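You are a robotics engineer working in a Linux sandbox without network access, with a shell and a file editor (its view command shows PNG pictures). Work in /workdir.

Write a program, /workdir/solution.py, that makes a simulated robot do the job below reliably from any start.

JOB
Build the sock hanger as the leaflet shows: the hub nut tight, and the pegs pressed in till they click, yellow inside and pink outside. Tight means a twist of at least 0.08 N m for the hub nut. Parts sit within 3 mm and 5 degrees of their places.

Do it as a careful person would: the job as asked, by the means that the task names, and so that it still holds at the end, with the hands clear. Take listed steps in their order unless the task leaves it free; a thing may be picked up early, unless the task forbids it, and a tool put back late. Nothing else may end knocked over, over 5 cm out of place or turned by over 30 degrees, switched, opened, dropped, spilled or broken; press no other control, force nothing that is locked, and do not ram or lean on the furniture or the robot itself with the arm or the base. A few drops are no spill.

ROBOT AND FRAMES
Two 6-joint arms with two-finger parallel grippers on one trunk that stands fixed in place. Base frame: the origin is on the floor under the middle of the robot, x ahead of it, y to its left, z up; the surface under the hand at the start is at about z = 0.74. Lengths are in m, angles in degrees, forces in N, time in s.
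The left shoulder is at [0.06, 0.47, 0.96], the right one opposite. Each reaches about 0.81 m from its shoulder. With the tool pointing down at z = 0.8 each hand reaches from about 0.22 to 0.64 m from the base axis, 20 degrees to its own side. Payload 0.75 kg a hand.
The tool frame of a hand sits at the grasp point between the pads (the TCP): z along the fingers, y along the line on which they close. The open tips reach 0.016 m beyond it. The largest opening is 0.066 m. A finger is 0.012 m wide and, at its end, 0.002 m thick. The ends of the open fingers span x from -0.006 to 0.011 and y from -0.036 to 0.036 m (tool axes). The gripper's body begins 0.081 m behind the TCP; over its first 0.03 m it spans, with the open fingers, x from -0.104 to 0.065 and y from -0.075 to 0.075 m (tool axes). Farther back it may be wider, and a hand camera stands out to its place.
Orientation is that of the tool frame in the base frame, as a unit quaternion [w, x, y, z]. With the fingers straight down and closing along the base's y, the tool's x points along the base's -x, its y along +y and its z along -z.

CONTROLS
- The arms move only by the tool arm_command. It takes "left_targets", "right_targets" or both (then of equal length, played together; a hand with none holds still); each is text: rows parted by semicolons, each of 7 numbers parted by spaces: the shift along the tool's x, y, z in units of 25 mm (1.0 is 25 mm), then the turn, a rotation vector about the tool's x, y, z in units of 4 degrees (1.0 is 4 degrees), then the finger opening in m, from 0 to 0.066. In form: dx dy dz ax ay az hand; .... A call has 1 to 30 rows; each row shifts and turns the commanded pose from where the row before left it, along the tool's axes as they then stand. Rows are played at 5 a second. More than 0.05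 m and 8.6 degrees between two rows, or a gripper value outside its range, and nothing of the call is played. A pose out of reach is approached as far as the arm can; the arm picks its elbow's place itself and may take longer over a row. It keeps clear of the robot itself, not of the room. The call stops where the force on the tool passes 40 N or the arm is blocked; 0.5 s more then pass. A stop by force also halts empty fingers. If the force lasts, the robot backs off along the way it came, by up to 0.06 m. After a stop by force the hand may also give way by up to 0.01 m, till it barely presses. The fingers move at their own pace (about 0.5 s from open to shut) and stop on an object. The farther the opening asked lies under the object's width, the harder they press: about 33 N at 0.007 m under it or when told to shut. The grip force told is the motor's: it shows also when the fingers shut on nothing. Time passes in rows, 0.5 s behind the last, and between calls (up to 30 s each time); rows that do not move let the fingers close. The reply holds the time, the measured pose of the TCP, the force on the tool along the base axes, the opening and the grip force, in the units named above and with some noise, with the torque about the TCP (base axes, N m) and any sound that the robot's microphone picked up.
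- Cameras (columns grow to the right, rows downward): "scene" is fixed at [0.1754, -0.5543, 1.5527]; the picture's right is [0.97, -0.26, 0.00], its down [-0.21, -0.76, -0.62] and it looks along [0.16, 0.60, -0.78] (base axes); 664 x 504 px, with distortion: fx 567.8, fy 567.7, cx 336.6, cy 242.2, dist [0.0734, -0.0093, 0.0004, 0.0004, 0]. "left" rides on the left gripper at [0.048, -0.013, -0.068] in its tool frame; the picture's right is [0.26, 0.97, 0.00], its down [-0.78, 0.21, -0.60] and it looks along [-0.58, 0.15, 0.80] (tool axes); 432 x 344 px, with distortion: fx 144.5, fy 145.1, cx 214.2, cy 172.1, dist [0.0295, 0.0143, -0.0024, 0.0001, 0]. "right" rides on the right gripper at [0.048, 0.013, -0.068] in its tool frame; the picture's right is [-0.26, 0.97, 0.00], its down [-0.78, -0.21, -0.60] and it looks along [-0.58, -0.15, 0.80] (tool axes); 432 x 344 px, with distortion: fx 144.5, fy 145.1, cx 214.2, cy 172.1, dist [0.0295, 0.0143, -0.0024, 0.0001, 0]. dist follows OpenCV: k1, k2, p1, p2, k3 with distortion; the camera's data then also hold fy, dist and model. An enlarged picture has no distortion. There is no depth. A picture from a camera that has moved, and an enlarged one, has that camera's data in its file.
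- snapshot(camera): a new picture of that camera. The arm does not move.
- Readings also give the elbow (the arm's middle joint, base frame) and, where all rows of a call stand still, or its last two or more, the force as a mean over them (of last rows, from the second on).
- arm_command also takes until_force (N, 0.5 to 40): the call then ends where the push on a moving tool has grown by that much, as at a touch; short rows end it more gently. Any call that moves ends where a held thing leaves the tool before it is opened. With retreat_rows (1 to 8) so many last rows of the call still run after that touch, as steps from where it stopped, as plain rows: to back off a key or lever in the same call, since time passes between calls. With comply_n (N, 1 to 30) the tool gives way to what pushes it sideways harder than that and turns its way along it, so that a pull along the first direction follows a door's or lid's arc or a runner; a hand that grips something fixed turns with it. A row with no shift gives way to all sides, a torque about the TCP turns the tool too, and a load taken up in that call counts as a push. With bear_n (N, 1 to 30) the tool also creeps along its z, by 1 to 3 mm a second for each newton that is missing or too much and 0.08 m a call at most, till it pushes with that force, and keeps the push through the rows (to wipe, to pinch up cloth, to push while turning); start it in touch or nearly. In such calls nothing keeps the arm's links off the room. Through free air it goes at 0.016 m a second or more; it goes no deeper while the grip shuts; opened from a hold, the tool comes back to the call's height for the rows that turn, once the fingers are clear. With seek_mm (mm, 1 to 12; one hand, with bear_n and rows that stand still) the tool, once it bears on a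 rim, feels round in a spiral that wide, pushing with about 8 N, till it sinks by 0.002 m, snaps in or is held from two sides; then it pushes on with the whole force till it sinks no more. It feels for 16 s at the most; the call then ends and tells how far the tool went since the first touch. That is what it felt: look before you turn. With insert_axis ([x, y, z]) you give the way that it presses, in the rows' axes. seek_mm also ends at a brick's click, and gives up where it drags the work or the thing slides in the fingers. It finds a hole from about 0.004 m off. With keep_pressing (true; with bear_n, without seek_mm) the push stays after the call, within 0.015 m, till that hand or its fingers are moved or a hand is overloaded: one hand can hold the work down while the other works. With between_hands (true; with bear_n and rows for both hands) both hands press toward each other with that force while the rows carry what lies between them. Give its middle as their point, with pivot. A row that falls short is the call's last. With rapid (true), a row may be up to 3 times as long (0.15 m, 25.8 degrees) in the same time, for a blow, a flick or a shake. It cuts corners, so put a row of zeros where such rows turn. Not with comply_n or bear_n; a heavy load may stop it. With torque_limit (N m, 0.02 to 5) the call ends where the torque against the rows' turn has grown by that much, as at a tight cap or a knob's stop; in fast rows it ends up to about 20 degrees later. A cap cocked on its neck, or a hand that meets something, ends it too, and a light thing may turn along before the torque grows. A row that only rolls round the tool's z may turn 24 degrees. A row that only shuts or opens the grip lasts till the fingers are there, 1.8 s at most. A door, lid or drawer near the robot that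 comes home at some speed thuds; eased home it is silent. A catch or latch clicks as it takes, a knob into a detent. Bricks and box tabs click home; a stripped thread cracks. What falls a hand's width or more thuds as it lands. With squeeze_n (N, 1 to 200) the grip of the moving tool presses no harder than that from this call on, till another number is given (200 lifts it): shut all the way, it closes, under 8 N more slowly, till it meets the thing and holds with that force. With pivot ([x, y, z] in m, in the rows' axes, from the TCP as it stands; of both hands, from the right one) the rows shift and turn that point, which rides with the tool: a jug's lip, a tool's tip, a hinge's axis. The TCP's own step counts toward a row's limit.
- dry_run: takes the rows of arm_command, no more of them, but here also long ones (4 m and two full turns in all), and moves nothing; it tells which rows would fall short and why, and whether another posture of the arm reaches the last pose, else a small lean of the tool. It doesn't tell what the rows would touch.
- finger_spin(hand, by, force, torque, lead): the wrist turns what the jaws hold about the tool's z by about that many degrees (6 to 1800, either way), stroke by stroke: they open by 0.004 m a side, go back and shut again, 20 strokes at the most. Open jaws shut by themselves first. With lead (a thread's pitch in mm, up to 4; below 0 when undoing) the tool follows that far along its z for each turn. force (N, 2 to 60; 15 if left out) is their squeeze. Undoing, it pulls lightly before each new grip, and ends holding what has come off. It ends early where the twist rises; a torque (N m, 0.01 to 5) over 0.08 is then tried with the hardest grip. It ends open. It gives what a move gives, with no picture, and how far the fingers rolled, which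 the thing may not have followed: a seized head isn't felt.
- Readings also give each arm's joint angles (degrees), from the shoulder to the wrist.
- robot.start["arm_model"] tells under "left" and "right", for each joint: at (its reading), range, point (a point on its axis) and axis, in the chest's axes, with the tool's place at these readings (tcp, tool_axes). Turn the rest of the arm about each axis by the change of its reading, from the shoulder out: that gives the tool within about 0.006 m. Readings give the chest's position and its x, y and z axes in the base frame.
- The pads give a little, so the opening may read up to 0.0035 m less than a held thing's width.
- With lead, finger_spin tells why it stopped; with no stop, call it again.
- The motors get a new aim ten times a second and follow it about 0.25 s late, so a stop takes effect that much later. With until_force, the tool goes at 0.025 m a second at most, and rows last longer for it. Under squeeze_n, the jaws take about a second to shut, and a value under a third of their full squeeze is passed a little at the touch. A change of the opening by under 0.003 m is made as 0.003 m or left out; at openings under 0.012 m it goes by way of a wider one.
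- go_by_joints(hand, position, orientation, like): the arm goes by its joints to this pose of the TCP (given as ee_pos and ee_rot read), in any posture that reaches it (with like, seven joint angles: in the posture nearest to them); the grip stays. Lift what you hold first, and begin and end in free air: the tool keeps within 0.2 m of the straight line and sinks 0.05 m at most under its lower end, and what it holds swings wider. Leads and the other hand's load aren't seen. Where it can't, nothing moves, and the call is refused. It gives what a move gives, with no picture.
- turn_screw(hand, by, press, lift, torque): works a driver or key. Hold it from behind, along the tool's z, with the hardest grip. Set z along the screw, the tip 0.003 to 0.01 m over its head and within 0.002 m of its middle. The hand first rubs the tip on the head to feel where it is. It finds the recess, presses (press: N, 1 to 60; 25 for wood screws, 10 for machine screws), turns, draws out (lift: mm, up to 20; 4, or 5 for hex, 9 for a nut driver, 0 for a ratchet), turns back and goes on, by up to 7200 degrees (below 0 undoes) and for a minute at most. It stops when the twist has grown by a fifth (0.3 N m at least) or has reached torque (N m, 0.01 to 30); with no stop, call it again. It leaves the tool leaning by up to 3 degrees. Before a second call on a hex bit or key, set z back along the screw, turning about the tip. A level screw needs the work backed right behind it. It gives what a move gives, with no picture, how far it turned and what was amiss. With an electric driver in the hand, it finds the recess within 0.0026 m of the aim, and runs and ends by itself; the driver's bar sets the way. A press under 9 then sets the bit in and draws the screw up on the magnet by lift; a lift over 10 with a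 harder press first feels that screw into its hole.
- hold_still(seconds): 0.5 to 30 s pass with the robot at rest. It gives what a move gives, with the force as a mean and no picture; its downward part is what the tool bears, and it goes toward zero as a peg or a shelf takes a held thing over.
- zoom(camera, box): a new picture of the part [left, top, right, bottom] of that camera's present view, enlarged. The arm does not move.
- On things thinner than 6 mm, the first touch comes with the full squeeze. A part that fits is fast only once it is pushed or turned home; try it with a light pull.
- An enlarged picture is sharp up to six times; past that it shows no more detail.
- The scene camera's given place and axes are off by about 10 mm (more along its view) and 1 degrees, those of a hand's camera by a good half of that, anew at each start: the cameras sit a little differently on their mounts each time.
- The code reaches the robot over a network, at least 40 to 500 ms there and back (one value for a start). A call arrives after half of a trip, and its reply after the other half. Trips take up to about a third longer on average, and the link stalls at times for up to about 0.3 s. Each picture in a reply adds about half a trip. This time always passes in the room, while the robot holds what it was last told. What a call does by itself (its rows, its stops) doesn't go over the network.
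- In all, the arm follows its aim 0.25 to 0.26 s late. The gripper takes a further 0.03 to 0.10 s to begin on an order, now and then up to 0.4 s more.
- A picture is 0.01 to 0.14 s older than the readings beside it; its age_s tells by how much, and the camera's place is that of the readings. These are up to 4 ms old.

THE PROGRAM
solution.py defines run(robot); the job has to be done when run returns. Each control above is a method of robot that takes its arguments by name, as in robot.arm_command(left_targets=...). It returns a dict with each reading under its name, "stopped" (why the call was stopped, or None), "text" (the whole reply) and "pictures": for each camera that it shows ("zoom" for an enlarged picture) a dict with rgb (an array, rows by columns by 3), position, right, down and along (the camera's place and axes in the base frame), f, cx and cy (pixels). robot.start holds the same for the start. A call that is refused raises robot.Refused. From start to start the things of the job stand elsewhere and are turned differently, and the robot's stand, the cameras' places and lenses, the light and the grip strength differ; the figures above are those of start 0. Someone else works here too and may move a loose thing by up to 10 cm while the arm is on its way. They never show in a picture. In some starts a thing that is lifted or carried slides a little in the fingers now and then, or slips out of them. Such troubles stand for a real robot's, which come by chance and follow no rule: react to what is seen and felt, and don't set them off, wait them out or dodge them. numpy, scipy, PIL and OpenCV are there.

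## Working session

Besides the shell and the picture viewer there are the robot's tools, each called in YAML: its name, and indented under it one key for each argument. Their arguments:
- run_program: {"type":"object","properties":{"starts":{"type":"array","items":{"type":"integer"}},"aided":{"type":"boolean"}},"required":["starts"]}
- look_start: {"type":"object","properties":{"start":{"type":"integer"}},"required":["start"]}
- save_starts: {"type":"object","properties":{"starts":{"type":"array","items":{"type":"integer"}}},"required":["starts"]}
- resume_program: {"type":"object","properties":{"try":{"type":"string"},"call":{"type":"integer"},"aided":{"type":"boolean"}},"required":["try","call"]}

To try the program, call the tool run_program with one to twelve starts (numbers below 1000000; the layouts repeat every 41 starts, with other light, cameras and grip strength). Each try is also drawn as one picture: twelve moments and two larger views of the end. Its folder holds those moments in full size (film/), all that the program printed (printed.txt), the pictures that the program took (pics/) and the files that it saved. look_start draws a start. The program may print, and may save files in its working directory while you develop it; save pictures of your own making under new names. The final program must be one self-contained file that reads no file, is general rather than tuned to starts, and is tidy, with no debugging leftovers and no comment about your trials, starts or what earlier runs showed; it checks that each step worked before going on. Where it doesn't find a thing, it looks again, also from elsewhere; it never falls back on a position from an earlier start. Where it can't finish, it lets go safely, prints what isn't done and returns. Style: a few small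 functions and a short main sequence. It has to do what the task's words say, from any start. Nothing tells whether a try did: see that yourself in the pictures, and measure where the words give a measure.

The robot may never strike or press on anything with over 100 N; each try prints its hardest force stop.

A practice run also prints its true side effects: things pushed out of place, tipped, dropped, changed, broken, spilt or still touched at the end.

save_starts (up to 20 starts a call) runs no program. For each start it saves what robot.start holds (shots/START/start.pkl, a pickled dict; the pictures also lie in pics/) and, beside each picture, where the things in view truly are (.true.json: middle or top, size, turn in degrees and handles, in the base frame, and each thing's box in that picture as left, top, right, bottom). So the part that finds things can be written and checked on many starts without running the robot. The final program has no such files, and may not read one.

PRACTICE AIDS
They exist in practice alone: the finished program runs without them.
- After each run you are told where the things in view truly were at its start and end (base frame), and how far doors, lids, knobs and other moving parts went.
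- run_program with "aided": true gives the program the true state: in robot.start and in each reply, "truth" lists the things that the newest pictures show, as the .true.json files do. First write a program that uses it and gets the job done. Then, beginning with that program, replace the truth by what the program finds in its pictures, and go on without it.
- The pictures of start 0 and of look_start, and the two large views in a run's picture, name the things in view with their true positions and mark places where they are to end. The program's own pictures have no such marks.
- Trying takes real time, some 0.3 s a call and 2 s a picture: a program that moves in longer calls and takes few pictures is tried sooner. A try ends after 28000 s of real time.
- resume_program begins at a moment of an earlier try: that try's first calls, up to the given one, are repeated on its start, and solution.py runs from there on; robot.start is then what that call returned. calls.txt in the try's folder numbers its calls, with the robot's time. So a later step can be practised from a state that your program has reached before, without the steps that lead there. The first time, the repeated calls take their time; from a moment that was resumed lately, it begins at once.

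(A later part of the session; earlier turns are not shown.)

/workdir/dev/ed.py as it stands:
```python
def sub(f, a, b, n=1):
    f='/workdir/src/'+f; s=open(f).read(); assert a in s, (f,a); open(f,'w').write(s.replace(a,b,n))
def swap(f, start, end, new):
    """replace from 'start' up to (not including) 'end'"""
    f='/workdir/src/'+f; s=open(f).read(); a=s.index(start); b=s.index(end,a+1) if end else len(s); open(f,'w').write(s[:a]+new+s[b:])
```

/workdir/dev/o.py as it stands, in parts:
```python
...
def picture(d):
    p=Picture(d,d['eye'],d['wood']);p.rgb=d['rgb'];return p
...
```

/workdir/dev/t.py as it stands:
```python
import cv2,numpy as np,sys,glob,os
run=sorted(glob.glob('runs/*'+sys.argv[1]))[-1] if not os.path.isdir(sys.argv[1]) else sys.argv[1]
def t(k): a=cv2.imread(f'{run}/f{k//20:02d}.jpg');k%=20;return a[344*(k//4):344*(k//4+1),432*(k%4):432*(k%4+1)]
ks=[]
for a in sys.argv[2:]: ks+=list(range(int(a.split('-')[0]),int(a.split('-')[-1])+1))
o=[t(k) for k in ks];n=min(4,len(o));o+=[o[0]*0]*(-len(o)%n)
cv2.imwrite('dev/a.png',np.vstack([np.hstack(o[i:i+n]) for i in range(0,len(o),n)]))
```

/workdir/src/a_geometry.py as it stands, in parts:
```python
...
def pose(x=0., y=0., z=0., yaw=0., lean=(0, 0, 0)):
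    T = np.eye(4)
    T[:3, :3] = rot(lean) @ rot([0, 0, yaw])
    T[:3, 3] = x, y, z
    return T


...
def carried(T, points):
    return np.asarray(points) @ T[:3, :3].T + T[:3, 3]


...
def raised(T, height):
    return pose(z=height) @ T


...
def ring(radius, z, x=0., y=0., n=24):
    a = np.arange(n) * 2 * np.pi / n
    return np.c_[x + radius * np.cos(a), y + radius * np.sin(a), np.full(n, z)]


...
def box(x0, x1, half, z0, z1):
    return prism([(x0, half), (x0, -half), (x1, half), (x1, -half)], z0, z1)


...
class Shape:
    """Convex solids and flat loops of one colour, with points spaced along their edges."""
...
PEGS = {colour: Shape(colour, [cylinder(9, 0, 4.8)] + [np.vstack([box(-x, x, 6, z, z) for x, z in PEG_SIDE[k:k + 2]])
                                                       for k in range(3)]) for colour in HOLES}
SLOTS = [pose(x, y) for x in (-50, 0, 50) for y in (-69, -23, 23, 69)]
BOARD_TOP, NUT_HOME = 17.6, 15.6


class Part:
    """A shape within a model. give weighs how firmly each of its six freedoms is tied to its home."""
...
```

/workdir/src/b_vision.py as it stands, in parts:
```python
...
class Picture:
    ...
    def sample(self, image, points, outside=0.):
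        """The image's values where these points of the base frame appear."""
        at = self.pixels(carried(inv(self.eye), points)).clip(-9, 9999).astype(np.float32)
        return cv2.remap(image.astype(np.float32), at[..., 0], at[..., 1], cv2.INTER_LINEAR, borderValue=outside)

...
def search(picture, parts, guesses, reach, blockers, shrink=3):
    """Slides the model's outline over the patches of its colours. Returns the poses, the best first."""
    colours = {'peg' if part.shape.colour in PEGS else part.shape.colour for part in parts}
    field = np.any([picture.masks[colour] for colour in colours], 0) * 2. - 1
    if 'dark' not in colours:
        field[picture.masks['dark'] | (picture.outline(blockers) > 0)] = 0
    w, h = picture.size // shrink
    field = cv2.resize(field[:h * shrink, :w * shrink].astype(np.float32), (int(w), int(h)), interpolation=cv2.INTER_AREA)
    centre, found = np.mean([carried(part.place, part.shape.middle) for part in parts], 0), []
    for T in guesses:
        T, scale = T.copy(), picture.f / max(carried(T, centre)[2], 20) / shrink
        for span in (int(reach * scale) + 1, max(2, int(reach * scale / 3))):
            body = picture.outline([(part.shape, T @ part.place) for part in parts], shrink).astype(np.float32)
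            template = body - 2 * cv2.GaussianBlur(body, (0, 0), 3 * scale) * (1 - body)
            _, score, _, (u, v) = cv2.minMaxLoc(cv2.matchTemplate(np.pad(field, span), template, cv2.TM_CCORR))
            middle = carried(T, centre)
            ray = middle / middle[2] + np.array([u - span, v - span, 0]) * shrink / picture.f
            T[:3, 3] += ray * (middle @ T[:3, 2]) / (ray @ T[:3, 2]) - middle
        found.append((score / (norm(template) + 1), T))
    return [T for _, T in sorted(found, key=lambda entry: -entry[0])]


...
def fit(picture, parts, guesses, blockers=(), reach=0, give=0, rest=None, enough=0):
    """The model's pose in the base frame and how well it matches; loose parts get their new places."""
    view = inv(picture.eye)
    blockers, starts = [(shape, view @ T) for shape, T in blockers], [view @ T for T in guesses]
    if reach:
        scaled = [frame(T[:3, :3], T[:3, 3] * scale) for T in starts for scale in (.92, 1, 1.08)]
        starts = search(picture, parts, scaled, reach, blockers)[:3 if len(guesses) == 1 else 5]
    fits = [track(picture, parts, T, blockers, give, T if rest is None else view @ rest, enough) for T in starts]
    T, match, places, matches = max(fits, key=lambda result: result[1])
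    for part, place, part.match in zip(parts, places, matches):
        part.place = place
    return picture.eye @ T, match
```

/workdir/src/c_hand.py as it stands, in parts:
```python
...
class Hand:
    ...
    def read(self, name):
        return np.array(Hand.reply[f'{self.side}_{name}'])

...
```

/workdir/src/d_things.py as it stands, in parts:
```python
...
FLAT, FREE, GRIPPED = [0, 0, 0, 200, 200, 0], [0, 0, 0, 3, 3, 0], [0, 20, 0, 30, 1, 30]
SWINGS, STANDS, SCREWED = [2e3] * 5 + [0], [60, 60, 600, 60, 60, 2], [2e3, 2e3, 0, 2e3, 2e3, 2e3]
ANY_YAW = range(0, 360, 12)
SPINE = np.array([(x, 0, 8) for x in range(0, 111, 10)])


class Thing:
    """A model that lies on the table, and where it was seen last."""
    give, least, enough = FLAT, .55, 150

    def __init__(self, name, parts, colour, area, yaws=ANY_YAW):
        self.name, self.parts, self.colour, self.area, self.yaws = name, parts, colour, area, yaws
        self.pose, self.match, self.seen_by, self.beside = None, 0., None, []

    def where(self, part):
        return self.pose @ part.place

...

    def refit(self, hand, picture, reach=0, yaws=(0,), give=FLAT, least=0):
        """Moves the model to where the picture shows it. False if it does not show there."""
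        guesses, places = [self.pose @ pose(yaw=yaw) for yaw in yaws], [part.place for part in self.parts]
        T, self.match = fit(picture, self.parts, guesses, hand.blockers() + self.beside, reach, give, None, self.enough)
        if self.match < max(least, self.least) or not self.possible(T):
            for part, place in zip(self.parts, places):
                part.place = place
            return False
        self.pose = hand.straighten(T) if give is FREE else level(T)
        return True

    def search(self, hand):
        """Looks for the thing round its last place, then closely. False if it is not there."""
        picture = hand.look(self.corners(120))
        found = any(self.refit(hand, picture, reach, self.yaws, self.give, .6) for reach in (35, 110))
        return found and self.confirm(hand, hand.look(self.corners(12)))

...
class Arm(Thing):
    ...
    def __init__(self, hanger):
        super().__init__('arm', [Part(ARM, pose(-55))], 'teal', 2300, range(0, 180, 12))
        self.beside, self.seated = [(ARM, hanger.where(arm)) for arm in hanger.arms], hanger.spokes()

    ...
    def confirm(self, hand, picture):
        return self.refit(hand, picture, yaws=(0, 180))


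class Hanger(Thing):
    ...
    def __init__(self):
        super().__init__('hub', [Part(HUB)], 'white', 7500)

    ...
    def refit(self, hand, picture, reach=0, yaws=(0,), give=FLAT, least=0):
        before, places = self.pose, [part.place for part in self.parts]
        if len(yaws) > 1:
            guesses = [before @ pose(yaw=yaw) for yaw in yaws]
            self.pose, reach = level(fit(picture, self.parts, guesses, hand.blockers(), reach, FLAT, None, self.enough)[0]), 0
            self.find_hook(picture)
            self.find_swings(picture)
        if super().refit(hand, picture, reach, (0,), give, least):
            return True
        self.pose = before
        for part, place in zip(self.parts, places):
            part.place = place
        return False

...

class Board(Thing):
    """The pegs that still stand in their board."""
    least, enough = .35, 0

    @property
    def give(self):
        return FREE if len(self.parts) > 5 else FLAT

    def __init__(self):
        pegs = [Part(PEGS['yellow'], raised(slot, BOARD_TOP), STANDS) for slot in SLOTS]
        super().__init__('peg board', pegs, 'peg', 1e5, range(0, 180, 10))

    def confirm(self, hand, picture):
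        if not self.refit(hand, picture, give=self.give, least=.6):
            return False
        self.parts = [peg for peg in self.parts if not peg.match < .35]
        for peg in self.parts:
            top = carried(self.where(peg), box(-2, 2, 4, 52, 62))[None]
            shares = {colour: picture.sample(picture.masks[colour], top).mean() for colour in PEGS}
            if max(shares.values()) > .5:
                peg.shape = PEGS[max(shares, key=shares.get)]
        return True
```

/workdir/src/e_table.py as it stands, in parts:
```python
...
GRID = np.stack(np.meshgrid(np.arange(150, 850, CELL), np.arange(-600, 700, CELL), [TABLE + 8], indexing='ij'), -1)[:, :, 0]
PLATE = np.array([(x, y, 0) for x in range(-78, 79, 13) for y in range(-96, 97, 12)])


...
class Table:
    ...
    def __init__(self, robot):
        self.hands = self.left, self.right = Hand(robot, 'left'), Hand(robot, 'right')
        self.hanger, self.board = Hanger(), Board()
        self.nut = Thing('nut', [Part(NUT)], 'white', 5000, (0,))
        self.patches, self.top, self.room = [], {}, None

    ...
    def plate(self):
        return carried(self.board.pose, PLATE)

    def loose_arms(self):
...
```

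```bash
cd /workdir && cat src/z_debug.py; cat runs/033_start16/log.txt | tail -150; ls runs/033_start16 | head -50; du -sh runs; df -h . | tail -1
```

```text
# ================================================================ development only
import pickle, time
np.set_printoptions(precision=1, suppress=True, linewidth=220)
FILM = []
def draw(picture, items, tag=''):
    im = picture.rgb.copy(); view = inv(picture.eye); items = [(m, view @ T, c) for m, T, c in items]
    for k, (m, T, c) in enumerate(items):
        X = carried(T, m.points[m.visible(T, [(a, b) for j, (a, b, _) in enumerate(items) if j != k])])
        for u in picture.pixels(X[X[:, 2] > 10]): cv2.circle(im, tuple(int(round(a * 16)) for a in u.clip(-2e3, 2e3)), 10, c, -1, cv2.LINE_AA, 4)
    im = cv2.resize(im, (432, 344)); cv2.putText(im, '%d %s' % (len(FILM), tag), (3, 14), 0, .5, (0, 0, 255), 1); FILM.append(im)
def savefilm():
    for k in range(0, len(FILM), 20):
        o = FILM[k:k + 20]; o += [o[0] * 0] * (-len(o) % 4); cv2.imwrite('f%02d.jpg' % (k // 20), np.vstack([np.hstack(o[i:i + 4]) for i in range(0, len(o), 4)])[:, :, ::-1])
_pinit = Picture.__init__
def _p(self, data, eye, wood): _pinit(self, data, eye, wood); self.rgb = data['rgb']; self.data = data
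Picture.__init__ = _p
_fit = fit
def fit(picture, parts, guesses, blockers=(), *a, **kw):
    T, q = _fit(picture, parts, guesses, blockers, *a, **kw)
    draw(picture, [(p.shape, T @ p.place, (255, 0, 0)) for p in parts] + [(m, P, (0, 0, 255)) for m, P in blockers], 'q%.2f t%.0f' % (q, Hand.reply['clock']))
    return T, q
PICS = []
_look = Hand.look
def _lk(self, points=None):
    p = _look(self, points); d = p.data
    PICS.append(dict(d, rgb=cv2.imencode('.jpg', d['rgb'], [1, 95])[1], eye=p.eye, at=self.at(), gap=self.width(), side=self.side, wood=self.wood, frame=len(FILM), truth=truth(), clock=Hand.reply['clock']))
    T = frame(Rotation.from_quat(np.roll(self.read('ee_rot'), -1)).as_matrix(), 1000 * self.read('ee_pos'))
    e = carried(inv(T), 1000 * np.array(d['position'])) - [48, -13 * self.sign, -68]
    e = e - self.__dict__.setdefault("e0", e)
    if norm(e) > 2.5: print('   MOVING', len(FILM), e)
    return p
Hand.look = _lk
_play = Hand.play
def _pl(self, rows, **kw):
    ok = _play(self, rows, **kw)
    extra = [l for l in Hand.reply['text'].split('\n') if not l.startswith(('left_', 'right_', 'clock', 'chest', 'left joints', 'right joints', 'truth', 'stops so'))]
    if extra: print('   >>', Hand.reply['clock'], extra)
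    return ok
Hand.play = _pl
def state(h, tag=''):
    print(tag, 't', Hand.reply['clock'], 'at', h.at()[:3, 3], 'yaw %.1f' % yaw_of(h.at()), lean_of(h.at())[:2], 'F', h.read('contact_force'), 'M', h.read('ft_torque') * 100, 'gap %.1f' % h.width())
def truth(name=''):
    return [(t['name'], np.array(t['centre']) * 1000, t['yaw'], t['tilt']) for t in Hand.reply.get('truth') or [] if name in t['name']]
_run = run
class Counted:
    def __init__(s, robot): s.__dict__['r'] = robot
    def __setattr__(s, k, v): setattr(s.r, k, v)
    def __getattr__(s, k):
        v = getattr(s.r, k)
        if k in ('start', 'Refused'): return v
        def g(**kw): NCALL[0] += 1; return v(**kw)
        return g
def run(robot):
    import sys, io
    t = time.process_time(); robot = Counted(robot); out, sys.stdout = sys.stdout, open('log.txt', 'w')
    if 'left' not in robot.start.get('pictures', {}) or 'right' not in robot.start.get('pictures', {}):
        a, b = robot.snapshot(camera='left'), robot.snapshot(camera='right'); robot.start = {**robot.start, **b, 'pictures': {**a['pictures'], **b['pictures']}}
    try: _run(robot)
    finally:
        savefilm(); pickle.dump(PICS, open('pics.pkl', 'wb')); pickle.dump(STATES, open('states.pkl', 'wb'))
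        if truth('hanger'): pickle.dump(Hand.reply['truth'], open('truth.pkl', 'wb'))
        print('cpu %.0f' % (time.process_time() - t), 'frames', len(FILM), 'pictures', len(PICS)); sys.stdout.close(); sys.stdout = out
        print(''.join([l for l in open('log.txt') if not l.startswith((' ', '==', 'tilts'))][-12:]))
  stroke False -83 0.4 -1.0 -0.06 -13
  choose_site f100 t1166 right [325.  80.]
== set_peg call 684 t1166
 inspect peg board f102 t1178 [ 352.  -182.6] True q0.91 right [ 357.6 -179.8  739.1] 32 
  take f104 t1209 left hub [490.8 176.1 754.9] q0.78 gap 29.7 lean 0 [-0.9  0.5 -2.3]
  put f104 t1225 [325.   80.  753.6] 65
 inspect hub f107 t1239 [325.  80.] True q0.85 right [331.5  84.7 735.5] -54 [7.3 7.4 7.6 2.5 8.5 8.6]
  take f109 t1269 right peg board [ 343.1 -262.2  756.7] q0.71 gap 10.9 lean 0 [1.1 1.5 0.1]
  compare f111 t1276 [-4.6 10.8 68.1] q0.95 0.80 F1 [ 0.3 -0.9 -0.6]
  compare f113 t1282 [-2.4 -3.9 24. ] q0.91 0.78 F3 [ 0.  -0.2 -0.3]
  compare f115 t1288 [-1.  -0.   9.6] q0.92 0.77 F4 [-0.  -0.  -0.3]
  compare f117 t1293 [-0.7 -0.2  6.7] q0.93 0.75 F9 [ 0.  -0.1 -0.3]
   >> 1298.7 ['heard: snap']
  peg yellow True 18.8
  leave f118 t1312 q0.81 part 0.91 [-0.1 -0.  -0.  -0.  -0.1  0. ]
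== set_peg call 770 t1312
  take f120 t1353 left hub [324.5  75.3 755.1] q0.82 gap 29.0 lean 0 [ 0.6 -0.7 -0.1]
  put f120 t1370 [325.   80.  750.7] -175
 inspect hub f123 t1385 [325.  80.] True q0.87 right [332.1  85.1 734.7] 66 [ 9.8 10.5  7.2  3.3  6.6  7.6]
  take f125 t1413 right peg board [ 325.  -225.3  756.2] q0.68 gap 10.9 lean 0 [-0.6 -0.   0.3]
  compare f127 t1422 [-6.8  9.5 61.7] q0.88 0.83 F2 [-1.5 -2.8  0.8]
  compare f129 t1428 [-1.8 -1.5 25.9] q0.72 0.84 F3 [-1.4 -3.3 -0. ]
  compare f131 t1433 [ 0.1 -0.5  9.2] q0.78 0.89 F3 [-1.9 -1.2  0.9]
  compare f133 t1438 [ 0.7 -0.4  5.8] q0.76 0.90 F7 [-1.9 -1.2  1. ]
   >> 1443.0 ['heard: snap']
  peg yellow True 14.8
  leave f134 t1456 q0.80 part 0.74 [ 0.   0.   0.  -0.1  0.   0.3]
== set_peg call 867 t1456
  take f136 t1497 left hub [326.   76.8 755.5] q0.81 gap 29.0 lean 0 [-0.2 -0.8  0.2]
  put f136 t1512 [325.   80.  745.5] -115
 inspect hub f139 t1526 [325.  80.] True q0.86 right [332.8  83.3 735.1] 126 [ 7.2 11.2  4.7  7.8  5.3 10.6]
  take f141 t1555 right peg board [ 304.8 -186.7  755.3] q0.69 gap 10.9 lean 0 [-0.9  1.3 -1. ]
  compare f143 t1562 [-6.6  8.5 67.4] q0.90 0.80 F2 [-2.3 -3.2  0.4]
  compare f145 t1569 [-2.1 -3.5 23.8] q0.76 0.86 F1 [-2.4 -3.  -0. ]
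  compare f147 t1574 [0.2 2.3 8.6] q0.83 0.88 F3 [-2.4 -3.1  0.1]
   >> 1581.7 ['heard: snap']
  peg yellow True 15.6
  leave f148 t1594 q0.74 part 0.86 [-0.   0.2 -0.   0.   0.   0.2]
== set_peg call 962 t1594
  take f150 t1634 left hub [326.1  73.6 755.4] q0.77 gap 29.0 lean 0 [-0.2 -0.1 -0.2]
  put f150 t1648 [325.   80.  745.9] -55
 inspect hub f153 t1663 [325.  80.] True q0.85 right [332.6  82.6 734.8] -174 [ 4.2  7.4  5.4  7.4  9.4 13.5]
  take f155 t1692 right peg board [ 394.8 -242.7  755.6] q0.77 gap 10.9 lean 0 [-1.3  0.4 -1. ]
  compare f157 t1700 [-3.9 11.8 64.6] q0.74 0.81 F2 [-1.  -3.9 -1.4]
  compare f159 t1706 [-2.1 -1.7 22.8] q0.61 0.86 F1 [-1.  -4.5 -1.4]
  compare f161 t1711 [-1.2  0.9 11.3] q0.65 0.86 F2 [-1.4 -3.  -0.8]
  compare f163 t1716 [ 1.2 -0.9  5.4] q0.60 0.86 F7 [-1.4 -3.1 -0.8]
   >> 1722.2 ['heard: snap']
  peg yellow True 14.2
  leave f164 t1734 q0.64 part 0.84 [ 0.  -0.4 -0.   0.1  0.  -0.5]
== set_peg call 1056 t1734
  take f166 t1775 left hub [325.7  71.6 755.3] q0.78 gap 29.0 lean 0 [-0.5 -0.4  0.7]
  put f166 t1787 [325.   80.  744.8] -55
 inspect hub f169 t1802 [325.  80.] True q0.86 right [334.7  82.9 735.3] -175 [ 2.9  4.5 10.9  5.4 14.  13.8]
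  take f171 t1831 right peg board [ 373.2 -204.5  755.5] q0.78 gap 10.9 lean 0 [-1.6  0.5 -0.3]
no hole for the yellow peg is within reach; trying again
== set_peg call 1127 t1836
 inspect hub f174 t1845 [334.7  82.9] True q0.88 right [335.1  82.3 735. ] -175 [ 2.9  4.4 10.9  5.4 14.  13.7]
  compare f176 t1855 [-5.3 -3.8 56.6] q0.90 0.82 F2 [-2.2 -1.8 -0.1]
  compare f178 t1861 [ 1.2 -4.4 28.1] q0.88 0.83 F2 [-2.7 -0.1  0.5]
  compare f180 t1866 [-1.  -0.4  8.9] q0.88 0.81 F5 [-2.7 -0.1  0.4]
   >> 1875.4 ['heard: snap']
  peg yellow True 20.3
  leave f181 t1889 q0.66 part 0.77 [-0.   0.2 -0.   0.2  0.   0.2]
== set_peg call 1159 t1889
 inspect peg board f183 t1900 [ 359.5 -186. ] True q0.78 right [ 361.5 -185.4  736.5] 34 
  take f185 t1934 left hub [328.5  74.  755.3] q0.77 gap 29.0 lean 0 [ 0.1  0.9 -0.2]
  put f185 t1949 [325.   80.  744.5] 65
 inspect hub f188 t1964 [325.  80.] True q0.80 right [335.6  83.3 736.7] -54 [ 5.5  1.  11.9 -0.5 12.6  9.9]
  take f190 t1992 right peg board [ 416.2 -181.7  755.5] q0.83 gap 10.9 lean 0 [1.4 0.3 0.3]
no hole for the yellow peg is within reach; trying again
== set_peg call 1218 t1997
 inspect hub f193 t2006 [335.6  83.3] True q0.84 right [336.1  83.2 736.5] -54 [ 5.5  1.   7.8 -0.5 12.7 10. ]
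  compare f195 t2016 [-4.  -3.2 61.1] q0.89 0.87 F2 [ 0.8 -1.  -0.4]
  compare f197 t2022 [ 0.8 -2.2 23.5] q0.90 0.83 F1 [0.4 0.2 0. ]
  compare f199 t2028 [-0.9 -0.4  9.1] q0.90 0.72 F3 [0.3 0.2 0.1]
   >> 2034.0 ['heard: snap']
  peg yellow True 12.8
  leave f200 t2046 q0.68 part 0.76 [-0.  -0.3 -0.   0.1 -0.  -0.9]
== set_peg call 1247 t2046
 inspect peg board f204 t2064 [ 362.2 -192.2] False q0.56 
 inspect peg board f209 t2111 [ 425. -175.] True q0.71 right [ 364.2 -186.4  738.4] 34 
  take f211 t2139 right peg board [ 352.4 -167.3  751.8] q0.60 gap 10.9 lean 0 [ 0.1 -1.1  0.4]
  compare f213 t2146 [-3.5 16.6 66.5] q0.59 0.61 F2 [ 0.6 -3.   0.4]
  compare f215 t2154 [-2.  -3.7 27.6] q0.92 0.69 F1 [1.3 2.  0.3]
  compare f217 t2160 [-2.6 -0.5  8.8] q0.81 0.69 F4 [0.8 3.  1.1]
  compare f219 t2172 [-1.9  2.3 24.1] q0.92 0.64 F2 [ 1.3  3.3 -0.7]
  compare f221 t2184 [-6.8  6.4 24.2] q0.92 0.58 F2 [ 1.3  3.1 -0.7]
  compare f223 t2197 [-8.1  3.4 24.4] q0.92 0.61 F2 [ 1.3  3.3 -0.7]
  compare f225 t2209 [-7.8  4.6 24.7] q0.91 0.62 F2 [ 1.2  3.3 -0.7]
  compare f227 t2222 [-5.8  4.5 24.5] q0.92 0.61 F2 [ 1.2  3.3 -0.7]
a part does not go into its seat; trying again
== set_peg call 1364 t2233
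 inspect hub f230 t2246 [321.   76.6] True q0.89 right [335.7  82.7 735.9] -52 [ 5.5 -0.3  6.9 -0.4  9.1  8.8]
  compare f232 t2255 [-8.   3.3 68.1] q0.95 0.60 F2 [ 1.4  2.9 -0.7]
  compare f234 t2262 [-1.7  1.4 23.3] q0.90 0.58 F2 [ 1.   4.2 -0.3]
  compare f236 t2267 [-1.2 -0.4  7.7] q0.92 0.57 F5 [ 0.8  4.1 -0.2]
   >> 2274.7 ['heard: snap']
  peg pink True 13.7
  leave f237 t2288 q0.60 part 0.70 [-0.  -0.8 -0.  -0.  -0.  -0.6]
== set_peg call 1396 t2288
 inspect peg board f239 t2298 [ 365.5 -186.2] False q0.52 
 inspect peg board f244 t2345 [415. -75.] False q0.55 
 inspect peg board f250 t2364 [ 432.5 -190. ] False q0.52 
 inspect peg board f255 t2377 [ 465. -250.] False q0.58 
 inspect peg board f260 t2389 [420. 160.] False q0.58 
 inspect peg board f267 t2444 [ 435. -215.] False q0.45 
 inspect peg board f272 t2457 [425. 160.] False q0.56 
 inspect peg board f277 t2468 [330. 175.] False q0.50 
 inspect peg board f282 t2484 [ 430.  -287.5] False q0.57 
 inspect peg board f284 t2522 [360.  -5.] False q0.41 
 inspect peg board f288 t2533 [ 430. -175.] False q0.59 
 inspect peg board f292 t2547 [430.  70.] False q0.36 
 inspect peg board f298 t2566 [280.  20.] False q0.39 
the peg board is not to be seen; trying again
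== set_peg call 1583 t2566
 inspect hub f301 t2577 [327.2  80.9] True q0.77 right [335.5  81.  735.3] -52 [ 3.2  0.6  6.8 -1.4  8.2  7.9]
 inspect peg board f303 t2585 [ 365.5 -186.2] True q0.88 right [ 367.5 -186.6  738.9] 33 
  take f305 t2625 left hub [326.8  73.7 755.1] q0.80 gap 29.0 lean 0 [-0.3  0.7 -0.1]
  put f305 t2639 [325.   80.  749.5] 5
 inspect hub f308 t2655 [325.  80.] True q0.81 right [334.3  86.3 736. ] -115 [ 0.8  0.9  8.1 -1.3  8.9  8. ]
  take f310 t2684 right peg board [ 442.8 -225.5  756.1] q0.77 gap 10.9 lean 0 [-1.5  0.3 -1.3]
  compare f312 t2690 [-3.  12.5 68.3] q0.70 0.81 F2 [-1.1 -3.6 -2.1]
  compare f314 t2697 [-2.3 -1.5 23.5] q0.57 0.70 F2 [-1.1 -3.8 -1.9]
  compare f316 t2703 [0.7 1.5 7.9] q0.60 0.63 F2 [-1.2 -3.7 -1.9]
   >> 2713.3 ['heard: snap']
  peg pink True 18.6
  leave f317 t2725 q0.69 part 0.87 [ 0.  -0.1 -0.  -0.   0.1 -0.4]
== set_peg call 1689 t2725
  take f319 t2759 left hub [327.7  76.4 755.1] q0.78 gap 29.0 lean 0 [ 0.6 -0.   0.4]
  put f319 t2771 [325.   80.  754.9] -55
 inspect hub f322 t2788 [325.  80.] True q0.82 right [333.3  86.5 737.4] -176 [ 4.6  2.5 11.3 -0.4 12.5  7. ]
  take f324 t2816 right peg board [ 402.8 -146.2  752.6] q0.54 gap 10.9 lean 0 [-0.6 -0.1 -0.2]
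  compare f326 t2822 [-6.8  9.4 75.8] q0.91 0.56 F2 [-2.1  1.   1. ]
the hanger is not where it was; trying again
== set_peg call 1751 t2838
 inspect hub f331 t2850 [328.3  80.8] True q0.87 right [334.3  85.7 735.5] -176 [ 4.9  2.8 11.8 -0.3 12.5  7.2]
  compare f333 t2859 [-14.7  -2.2  65.8] q0.87 0.66 F3 [-1.9  0.4  0.4]
the hanger is not where it was; trying again
== set_peg call 1770 t2875
 inspect hub f338 t2887 [331.7  77.4] True q0.87 right [333.8  85.3 734.8] -176 [ 5.   2.8 11.9 -0.1 12.5  7.4]
  compare f340 t2896 [-11.9   0.4  63.3] q0.85 0.68 F2 [-1.7 -0.2  0.1]
  compare f342 t2902 [-0.5  3.  24.9] q0.77 0.62 F1 [-2.   0.6 -0. ]
  compare f344 t2908 [ 0.6  0.9 10.1] q0.77 0.79 F1 [-2.1  1.2  0.2]
  compare f346 t2913 [ 0.3 -0.7  7.1] q0.71 0.77 F7 [-2.5  2.7  1.3]
   >> 2920.9 ['heard: snap']
  peg pink True 19.9
  leave f347 t2934 q0.75 part 0.82 [-0.  -0.6  0.   0.  -0.  -0.5]
== set_peg call 1804 t2934
cpu 154 frames 347 pictures 287
calls.txt
f00.jpg
f01.jpg
f02.jpg
f03.jpg
f04.jpg
f05.jpg
f06.jpg
f07.jpg
f08.jpg
f09.jpg
f10.jpg
f11.jpg
f12.jpg
f13.jpg
f14.jpg
f15.jpg
f16.jpg
f17.jpg
film
film.png
log.txt
pics
pics.pkl
printed.txt
solution.py
states.pkl
truth.pkl
720M	runs
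/dev/vda        252G  2.4G   79G   3% /
```

View /workdir/start0/pics/000_scene.png

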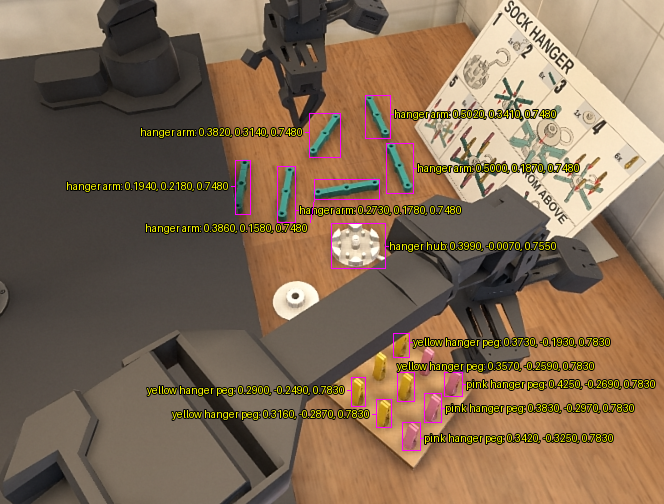

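```bash
cd /workdir && python dev/t.py runs/033_start16 211-222
```

```text
(no output)
```

View /workdir/dev/a.png

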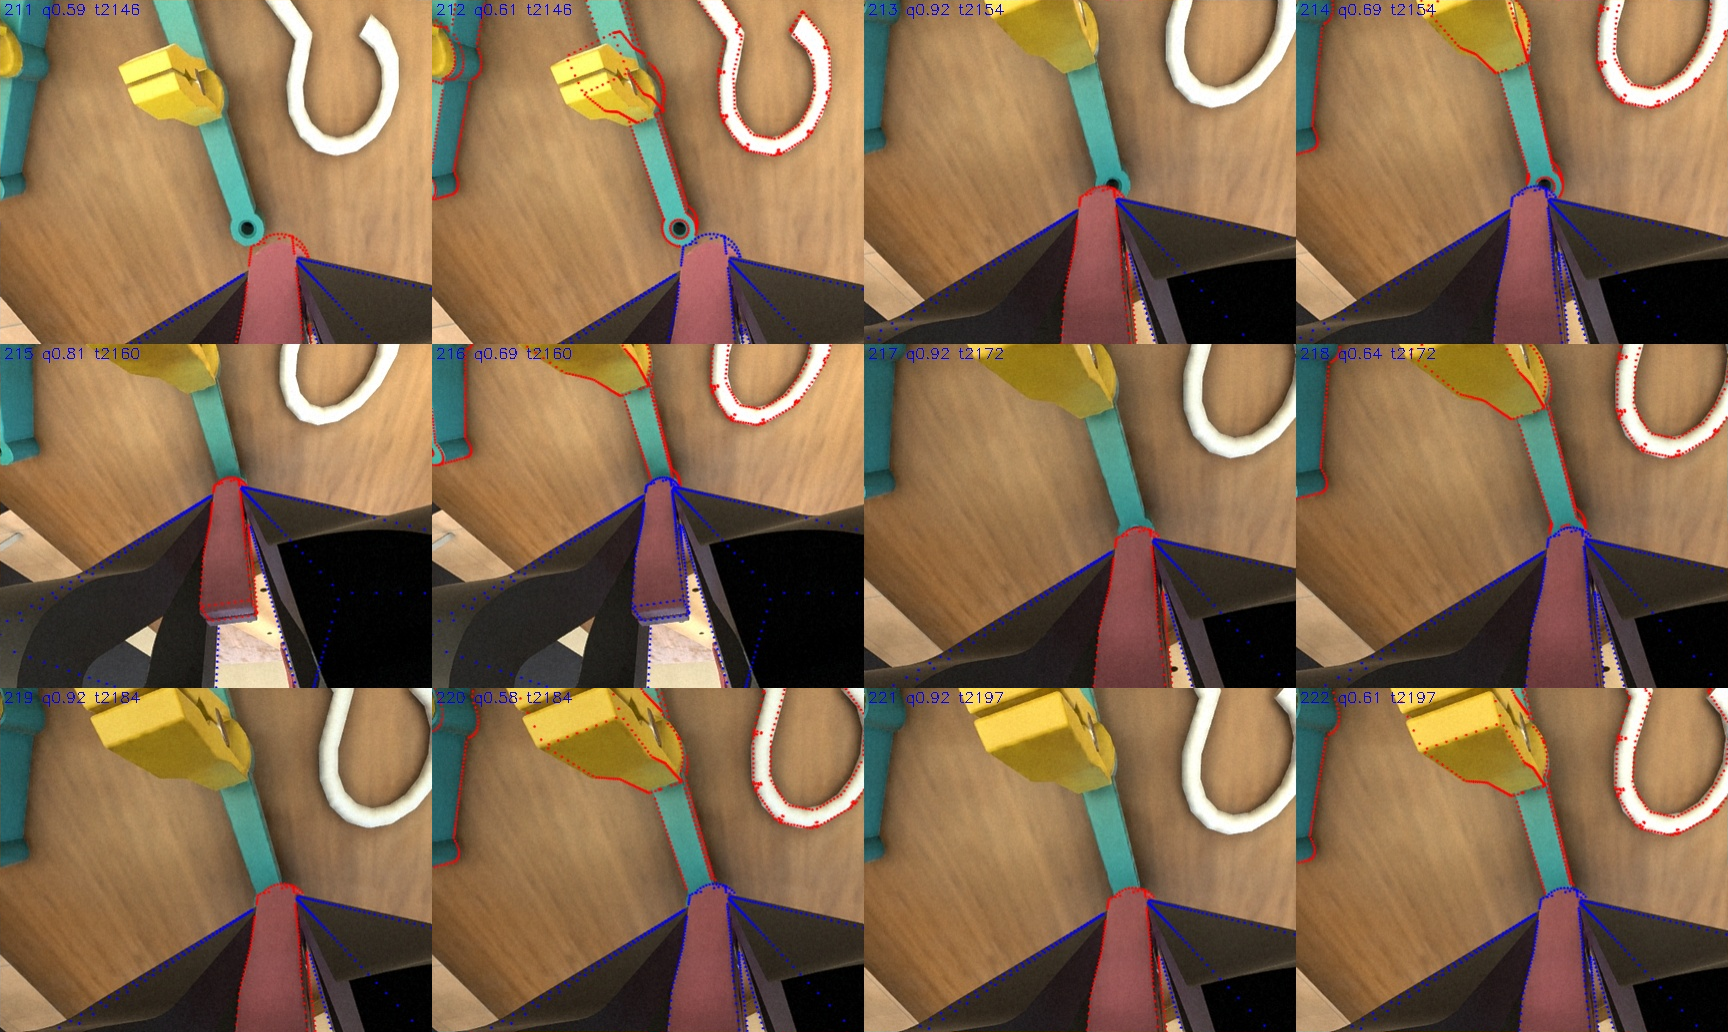

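```bash
cd /workdir && cp -r src dev/src_033 && cat > dev/p1.py <<'EOF'
exec(open('dev/ed.py').read())
# board plate
sub('a_geometry.py', "BOARD_TOP, NUT_HOME = 17.6, 15.6\n", "BOARD_TOP, NUT_HOME = 17.6, 15.6\nPLATE = Shape('wood', [box(-72, 72, 91, 0, BOARD_TOP)], [ring(3.5, BOARD_TOP, *slot[:2, 3]) for slot in SLOTS])\n")
sub('e_table.py', "PLATE = np.array([(x, y, 0) for x in range(-78, 79, 13) for y in range(-96, 97, 12)])\n", "")
sub('e_table.py', "        return carried(self.board.pose, PLATE)\n", "        return carried(self.board.pose, [(x, y, 0) for x in range(-72, 73, 12) for y in range(-91, 92, 13)])\n")
sub('b_vision.py', """    colours = {'peg' if part""", """    parts = [part for part in parts if part.shape is not PLATE] or parts
    colours = {'peg' if part""")
sub('b_vision.py', "    field = np.any([picture.masks[colour] for colour in colours], 0) * 2. - 1\n", "    field = np.any([picture.masks[colour] for colour in colours], 0) * 2. - 1\n")
sub('b_vision.py', "    parts = [part for part in parts if part.shape is not PLATE] or parts\n", "    parts = [part for part in parts if part.shape is not PLATE]\n")
sub('b_vision.py', """        starts = search(picture, parts, scaled, reach, blockers)[:3 if len(guesses) == 1 else 5]
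""", """        starts = starts[:1] + search(picture, parts, scaled, reach, blockers)[:3 if len(guesses) == 1 else 5]
""")
swap('d_things.py', "ANY_YAW = ", "SPINE =", "")
sub('d_things.py', "SPINE = np.array([(x, 0, 8) for x in range(0, 111, 10)])\n", """SPINE = np.array([(x, 0, 8) for x in range(0, 111, 10)])


def turns(step, span=360):
    return [pose(yaw=yaw) for yaw in range(0, span, step)]
""")
sub('d_things.py', """area, yaws=ANY_YAW):
        self.name, self.parts, self.colour, self.area, self.yaws = name, parts, colour, area, yaws""", """area, turns):
        self.name, self.parts, self.colour, self.area, self.turns = name, parts, colour, area, turns""")
sub('d_things.py', """    def refit(self, hand, picture, reach=0, yaws=(0,), give=FLAT, least=0):
        \"\"\"Moves the model to where the picture shows it. False if it does not show there.\"\"\"
        guesses, places = [self.pose @ pose(yaw=yaw) for yaw in yaws], [part.place for part in self.parts]""",
"""    def refit(self, hand, picture, reach=0, moves=(pose(),), give=FLAT, least=0):
        \"\"\"Moves the model to where the picture shows it. False if it does not show there.\"\"\"
        guesses, places = [self.pose @ move for move in moves], [part.place for part in self.parts]""")
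sub('d_things.py', "reach, self.yaws, self.give, .6)", "reach, self.turns, self.give, .6)")
sub('d_things.py', "'teal', 2300, range(0, 180, 12))", "'teal', 2300, turns(12, 180))")
sub('d_things.py', "self.refit(hand, picture, yaws=(0, 180))", "self.refit(hand, picture, moves=turns(180))")
sub('d_things.py', "'white', 7500)", "'white', 7500, turns(12))")
sub('d_things.py', """    def refit(self, hand, picture, reach=0, yaws=(0,), give=FLAT, least=0):
        before, places = self.pose, [part.place for part in self.parts]
        if len(yaws) > 1:
            guesses = [before @ pose(yaw=yaw) for yaw in yaws]""", """    def refit(self, hand, picture, reach=0, moves=(pose(),), give=FLAT, least=0):
        before, places = self.pose, [part.place for part in self.parts]
        if len(moves) > 1:
            guesses = [before @ move for move in moves]""")
sub('d_things.py', "super().refit(hand, picture, reach, (0,), give, least)", "super().refit(hand, picture, reach, give=give, least=least)")
swap('d_things.py', "class Board(Thing):", None, '''class Board(Thing):
    """The board with the pegs that still stand in it."""
    give, least = FREE, .5

    def __init__(self):
        pegs = [Part(PEGS['yellow'], raised(slot, BOARD_TOP), STANDS) for slot in SLOTS]
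        super().__init__('peg board', [Part(PLATE)] + pegs, 'peg', 1e5, turns(10))

    def confirm(self, hand, picture):
        """Makes sure that the model is no row of slots off, and tells the pegs' colours."""
        rows = [pose(x, y) for x in (0, -50, 50) for y in (0, -46, 46)]
        if not self.refit(hand, picture, 0, rows, FREE, .6):
            return False
        for peg in self.pegs():
            top = carried(self.where(peg), box(-2, 2, 4, 52, 62))[None]
            shares = {colour: picture.sample(picture.masks[colour], top).mean() for colour in PEGS}
            if max(shares.values()) > .5:
                peg.shape = PEGS[max(shares, key=shares.get)]
        return True


''')
sub('e_table.py', "'white', 5000, (0,))", "'white', 5000, turns(360))")
EOF
python dev/p1.py; sed -n 1,30p dev/pl.py; ls shots | head -50; cat dev/o.py | head -5
```

```text
exec(open('dev/o.py').read())
P=pics('033'); byf={}
for d in P: byf[d['frame']]=d
PL=Shape('wood',[box(-72,72,91,0,17.6)],[ring(3.5,17.6,*s[:2,3]) for s in SLOTS])
A=list(range(12));B=[0,4,7,8,9,10,11];C=[0,4,7,8,9,11];D=[0,4,8,9,11]
cases=[(100,A,(386.2,-217.3,740.5,32)),(101,A,None),(107,A,None),(108,A,None),(181,B,(388,-223,739,34)),(182,B,None),(188,B,None),(189,B,None),(207,C,(391,-224,739,34)),(208,C,None),(209,C,None),(210,C,None)]
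import sys
for f,keep,g in cases:
    d=byf[f];p=picture(d);h=Fake(d)
    if g: T=pose(*g); parts=[Part(PEGS['pink'],raised(SLOTS[k],BOARD_TOP),STANDS) for k in keep]+[Part(PL)]
    best=None
    for dx in ([(0,0,0)] if f in(100,101) else [(x,y,0) for x in (-8,-4,0,4,8) for y in (-8,-4,0,4,8)]):
        pl=[x.place for x in parts]
        U,q=_fit(p,parts,[pose(*dx)@level(T)],h.blockers(),0,FREE)
        if best is None or q>best[1]: best=U,q,[x.place for x in parts]
        for x,a in zip(parts,pl): x.place=a
    for x,a in zip(parts,best[2]): x.place=a
    T,q=fit(p,parts,[best[0]],h.blockers(),0,FREE); print(f,'%.2f'%q,T[:3,3],lean_of(T),np.array([x.match for x in parts])*10)
show()
0
1
10
11
12
13
14
15
16
17
18
19
2
20
21
22
23
24
25
26
27
28
29
3
30
31
32
33
34
35
36
37
38
39
4
5
6
7
8
9
import glob,json,pickle,time,sys
for f in sorted(glob.glob('/workdir/src/[a-y]_*.py')): exec(open(f).read())
from PIL import Image
np.set_printoptions(precision=1, suppress=True, linewidth=220)
def loadpic(f):
```

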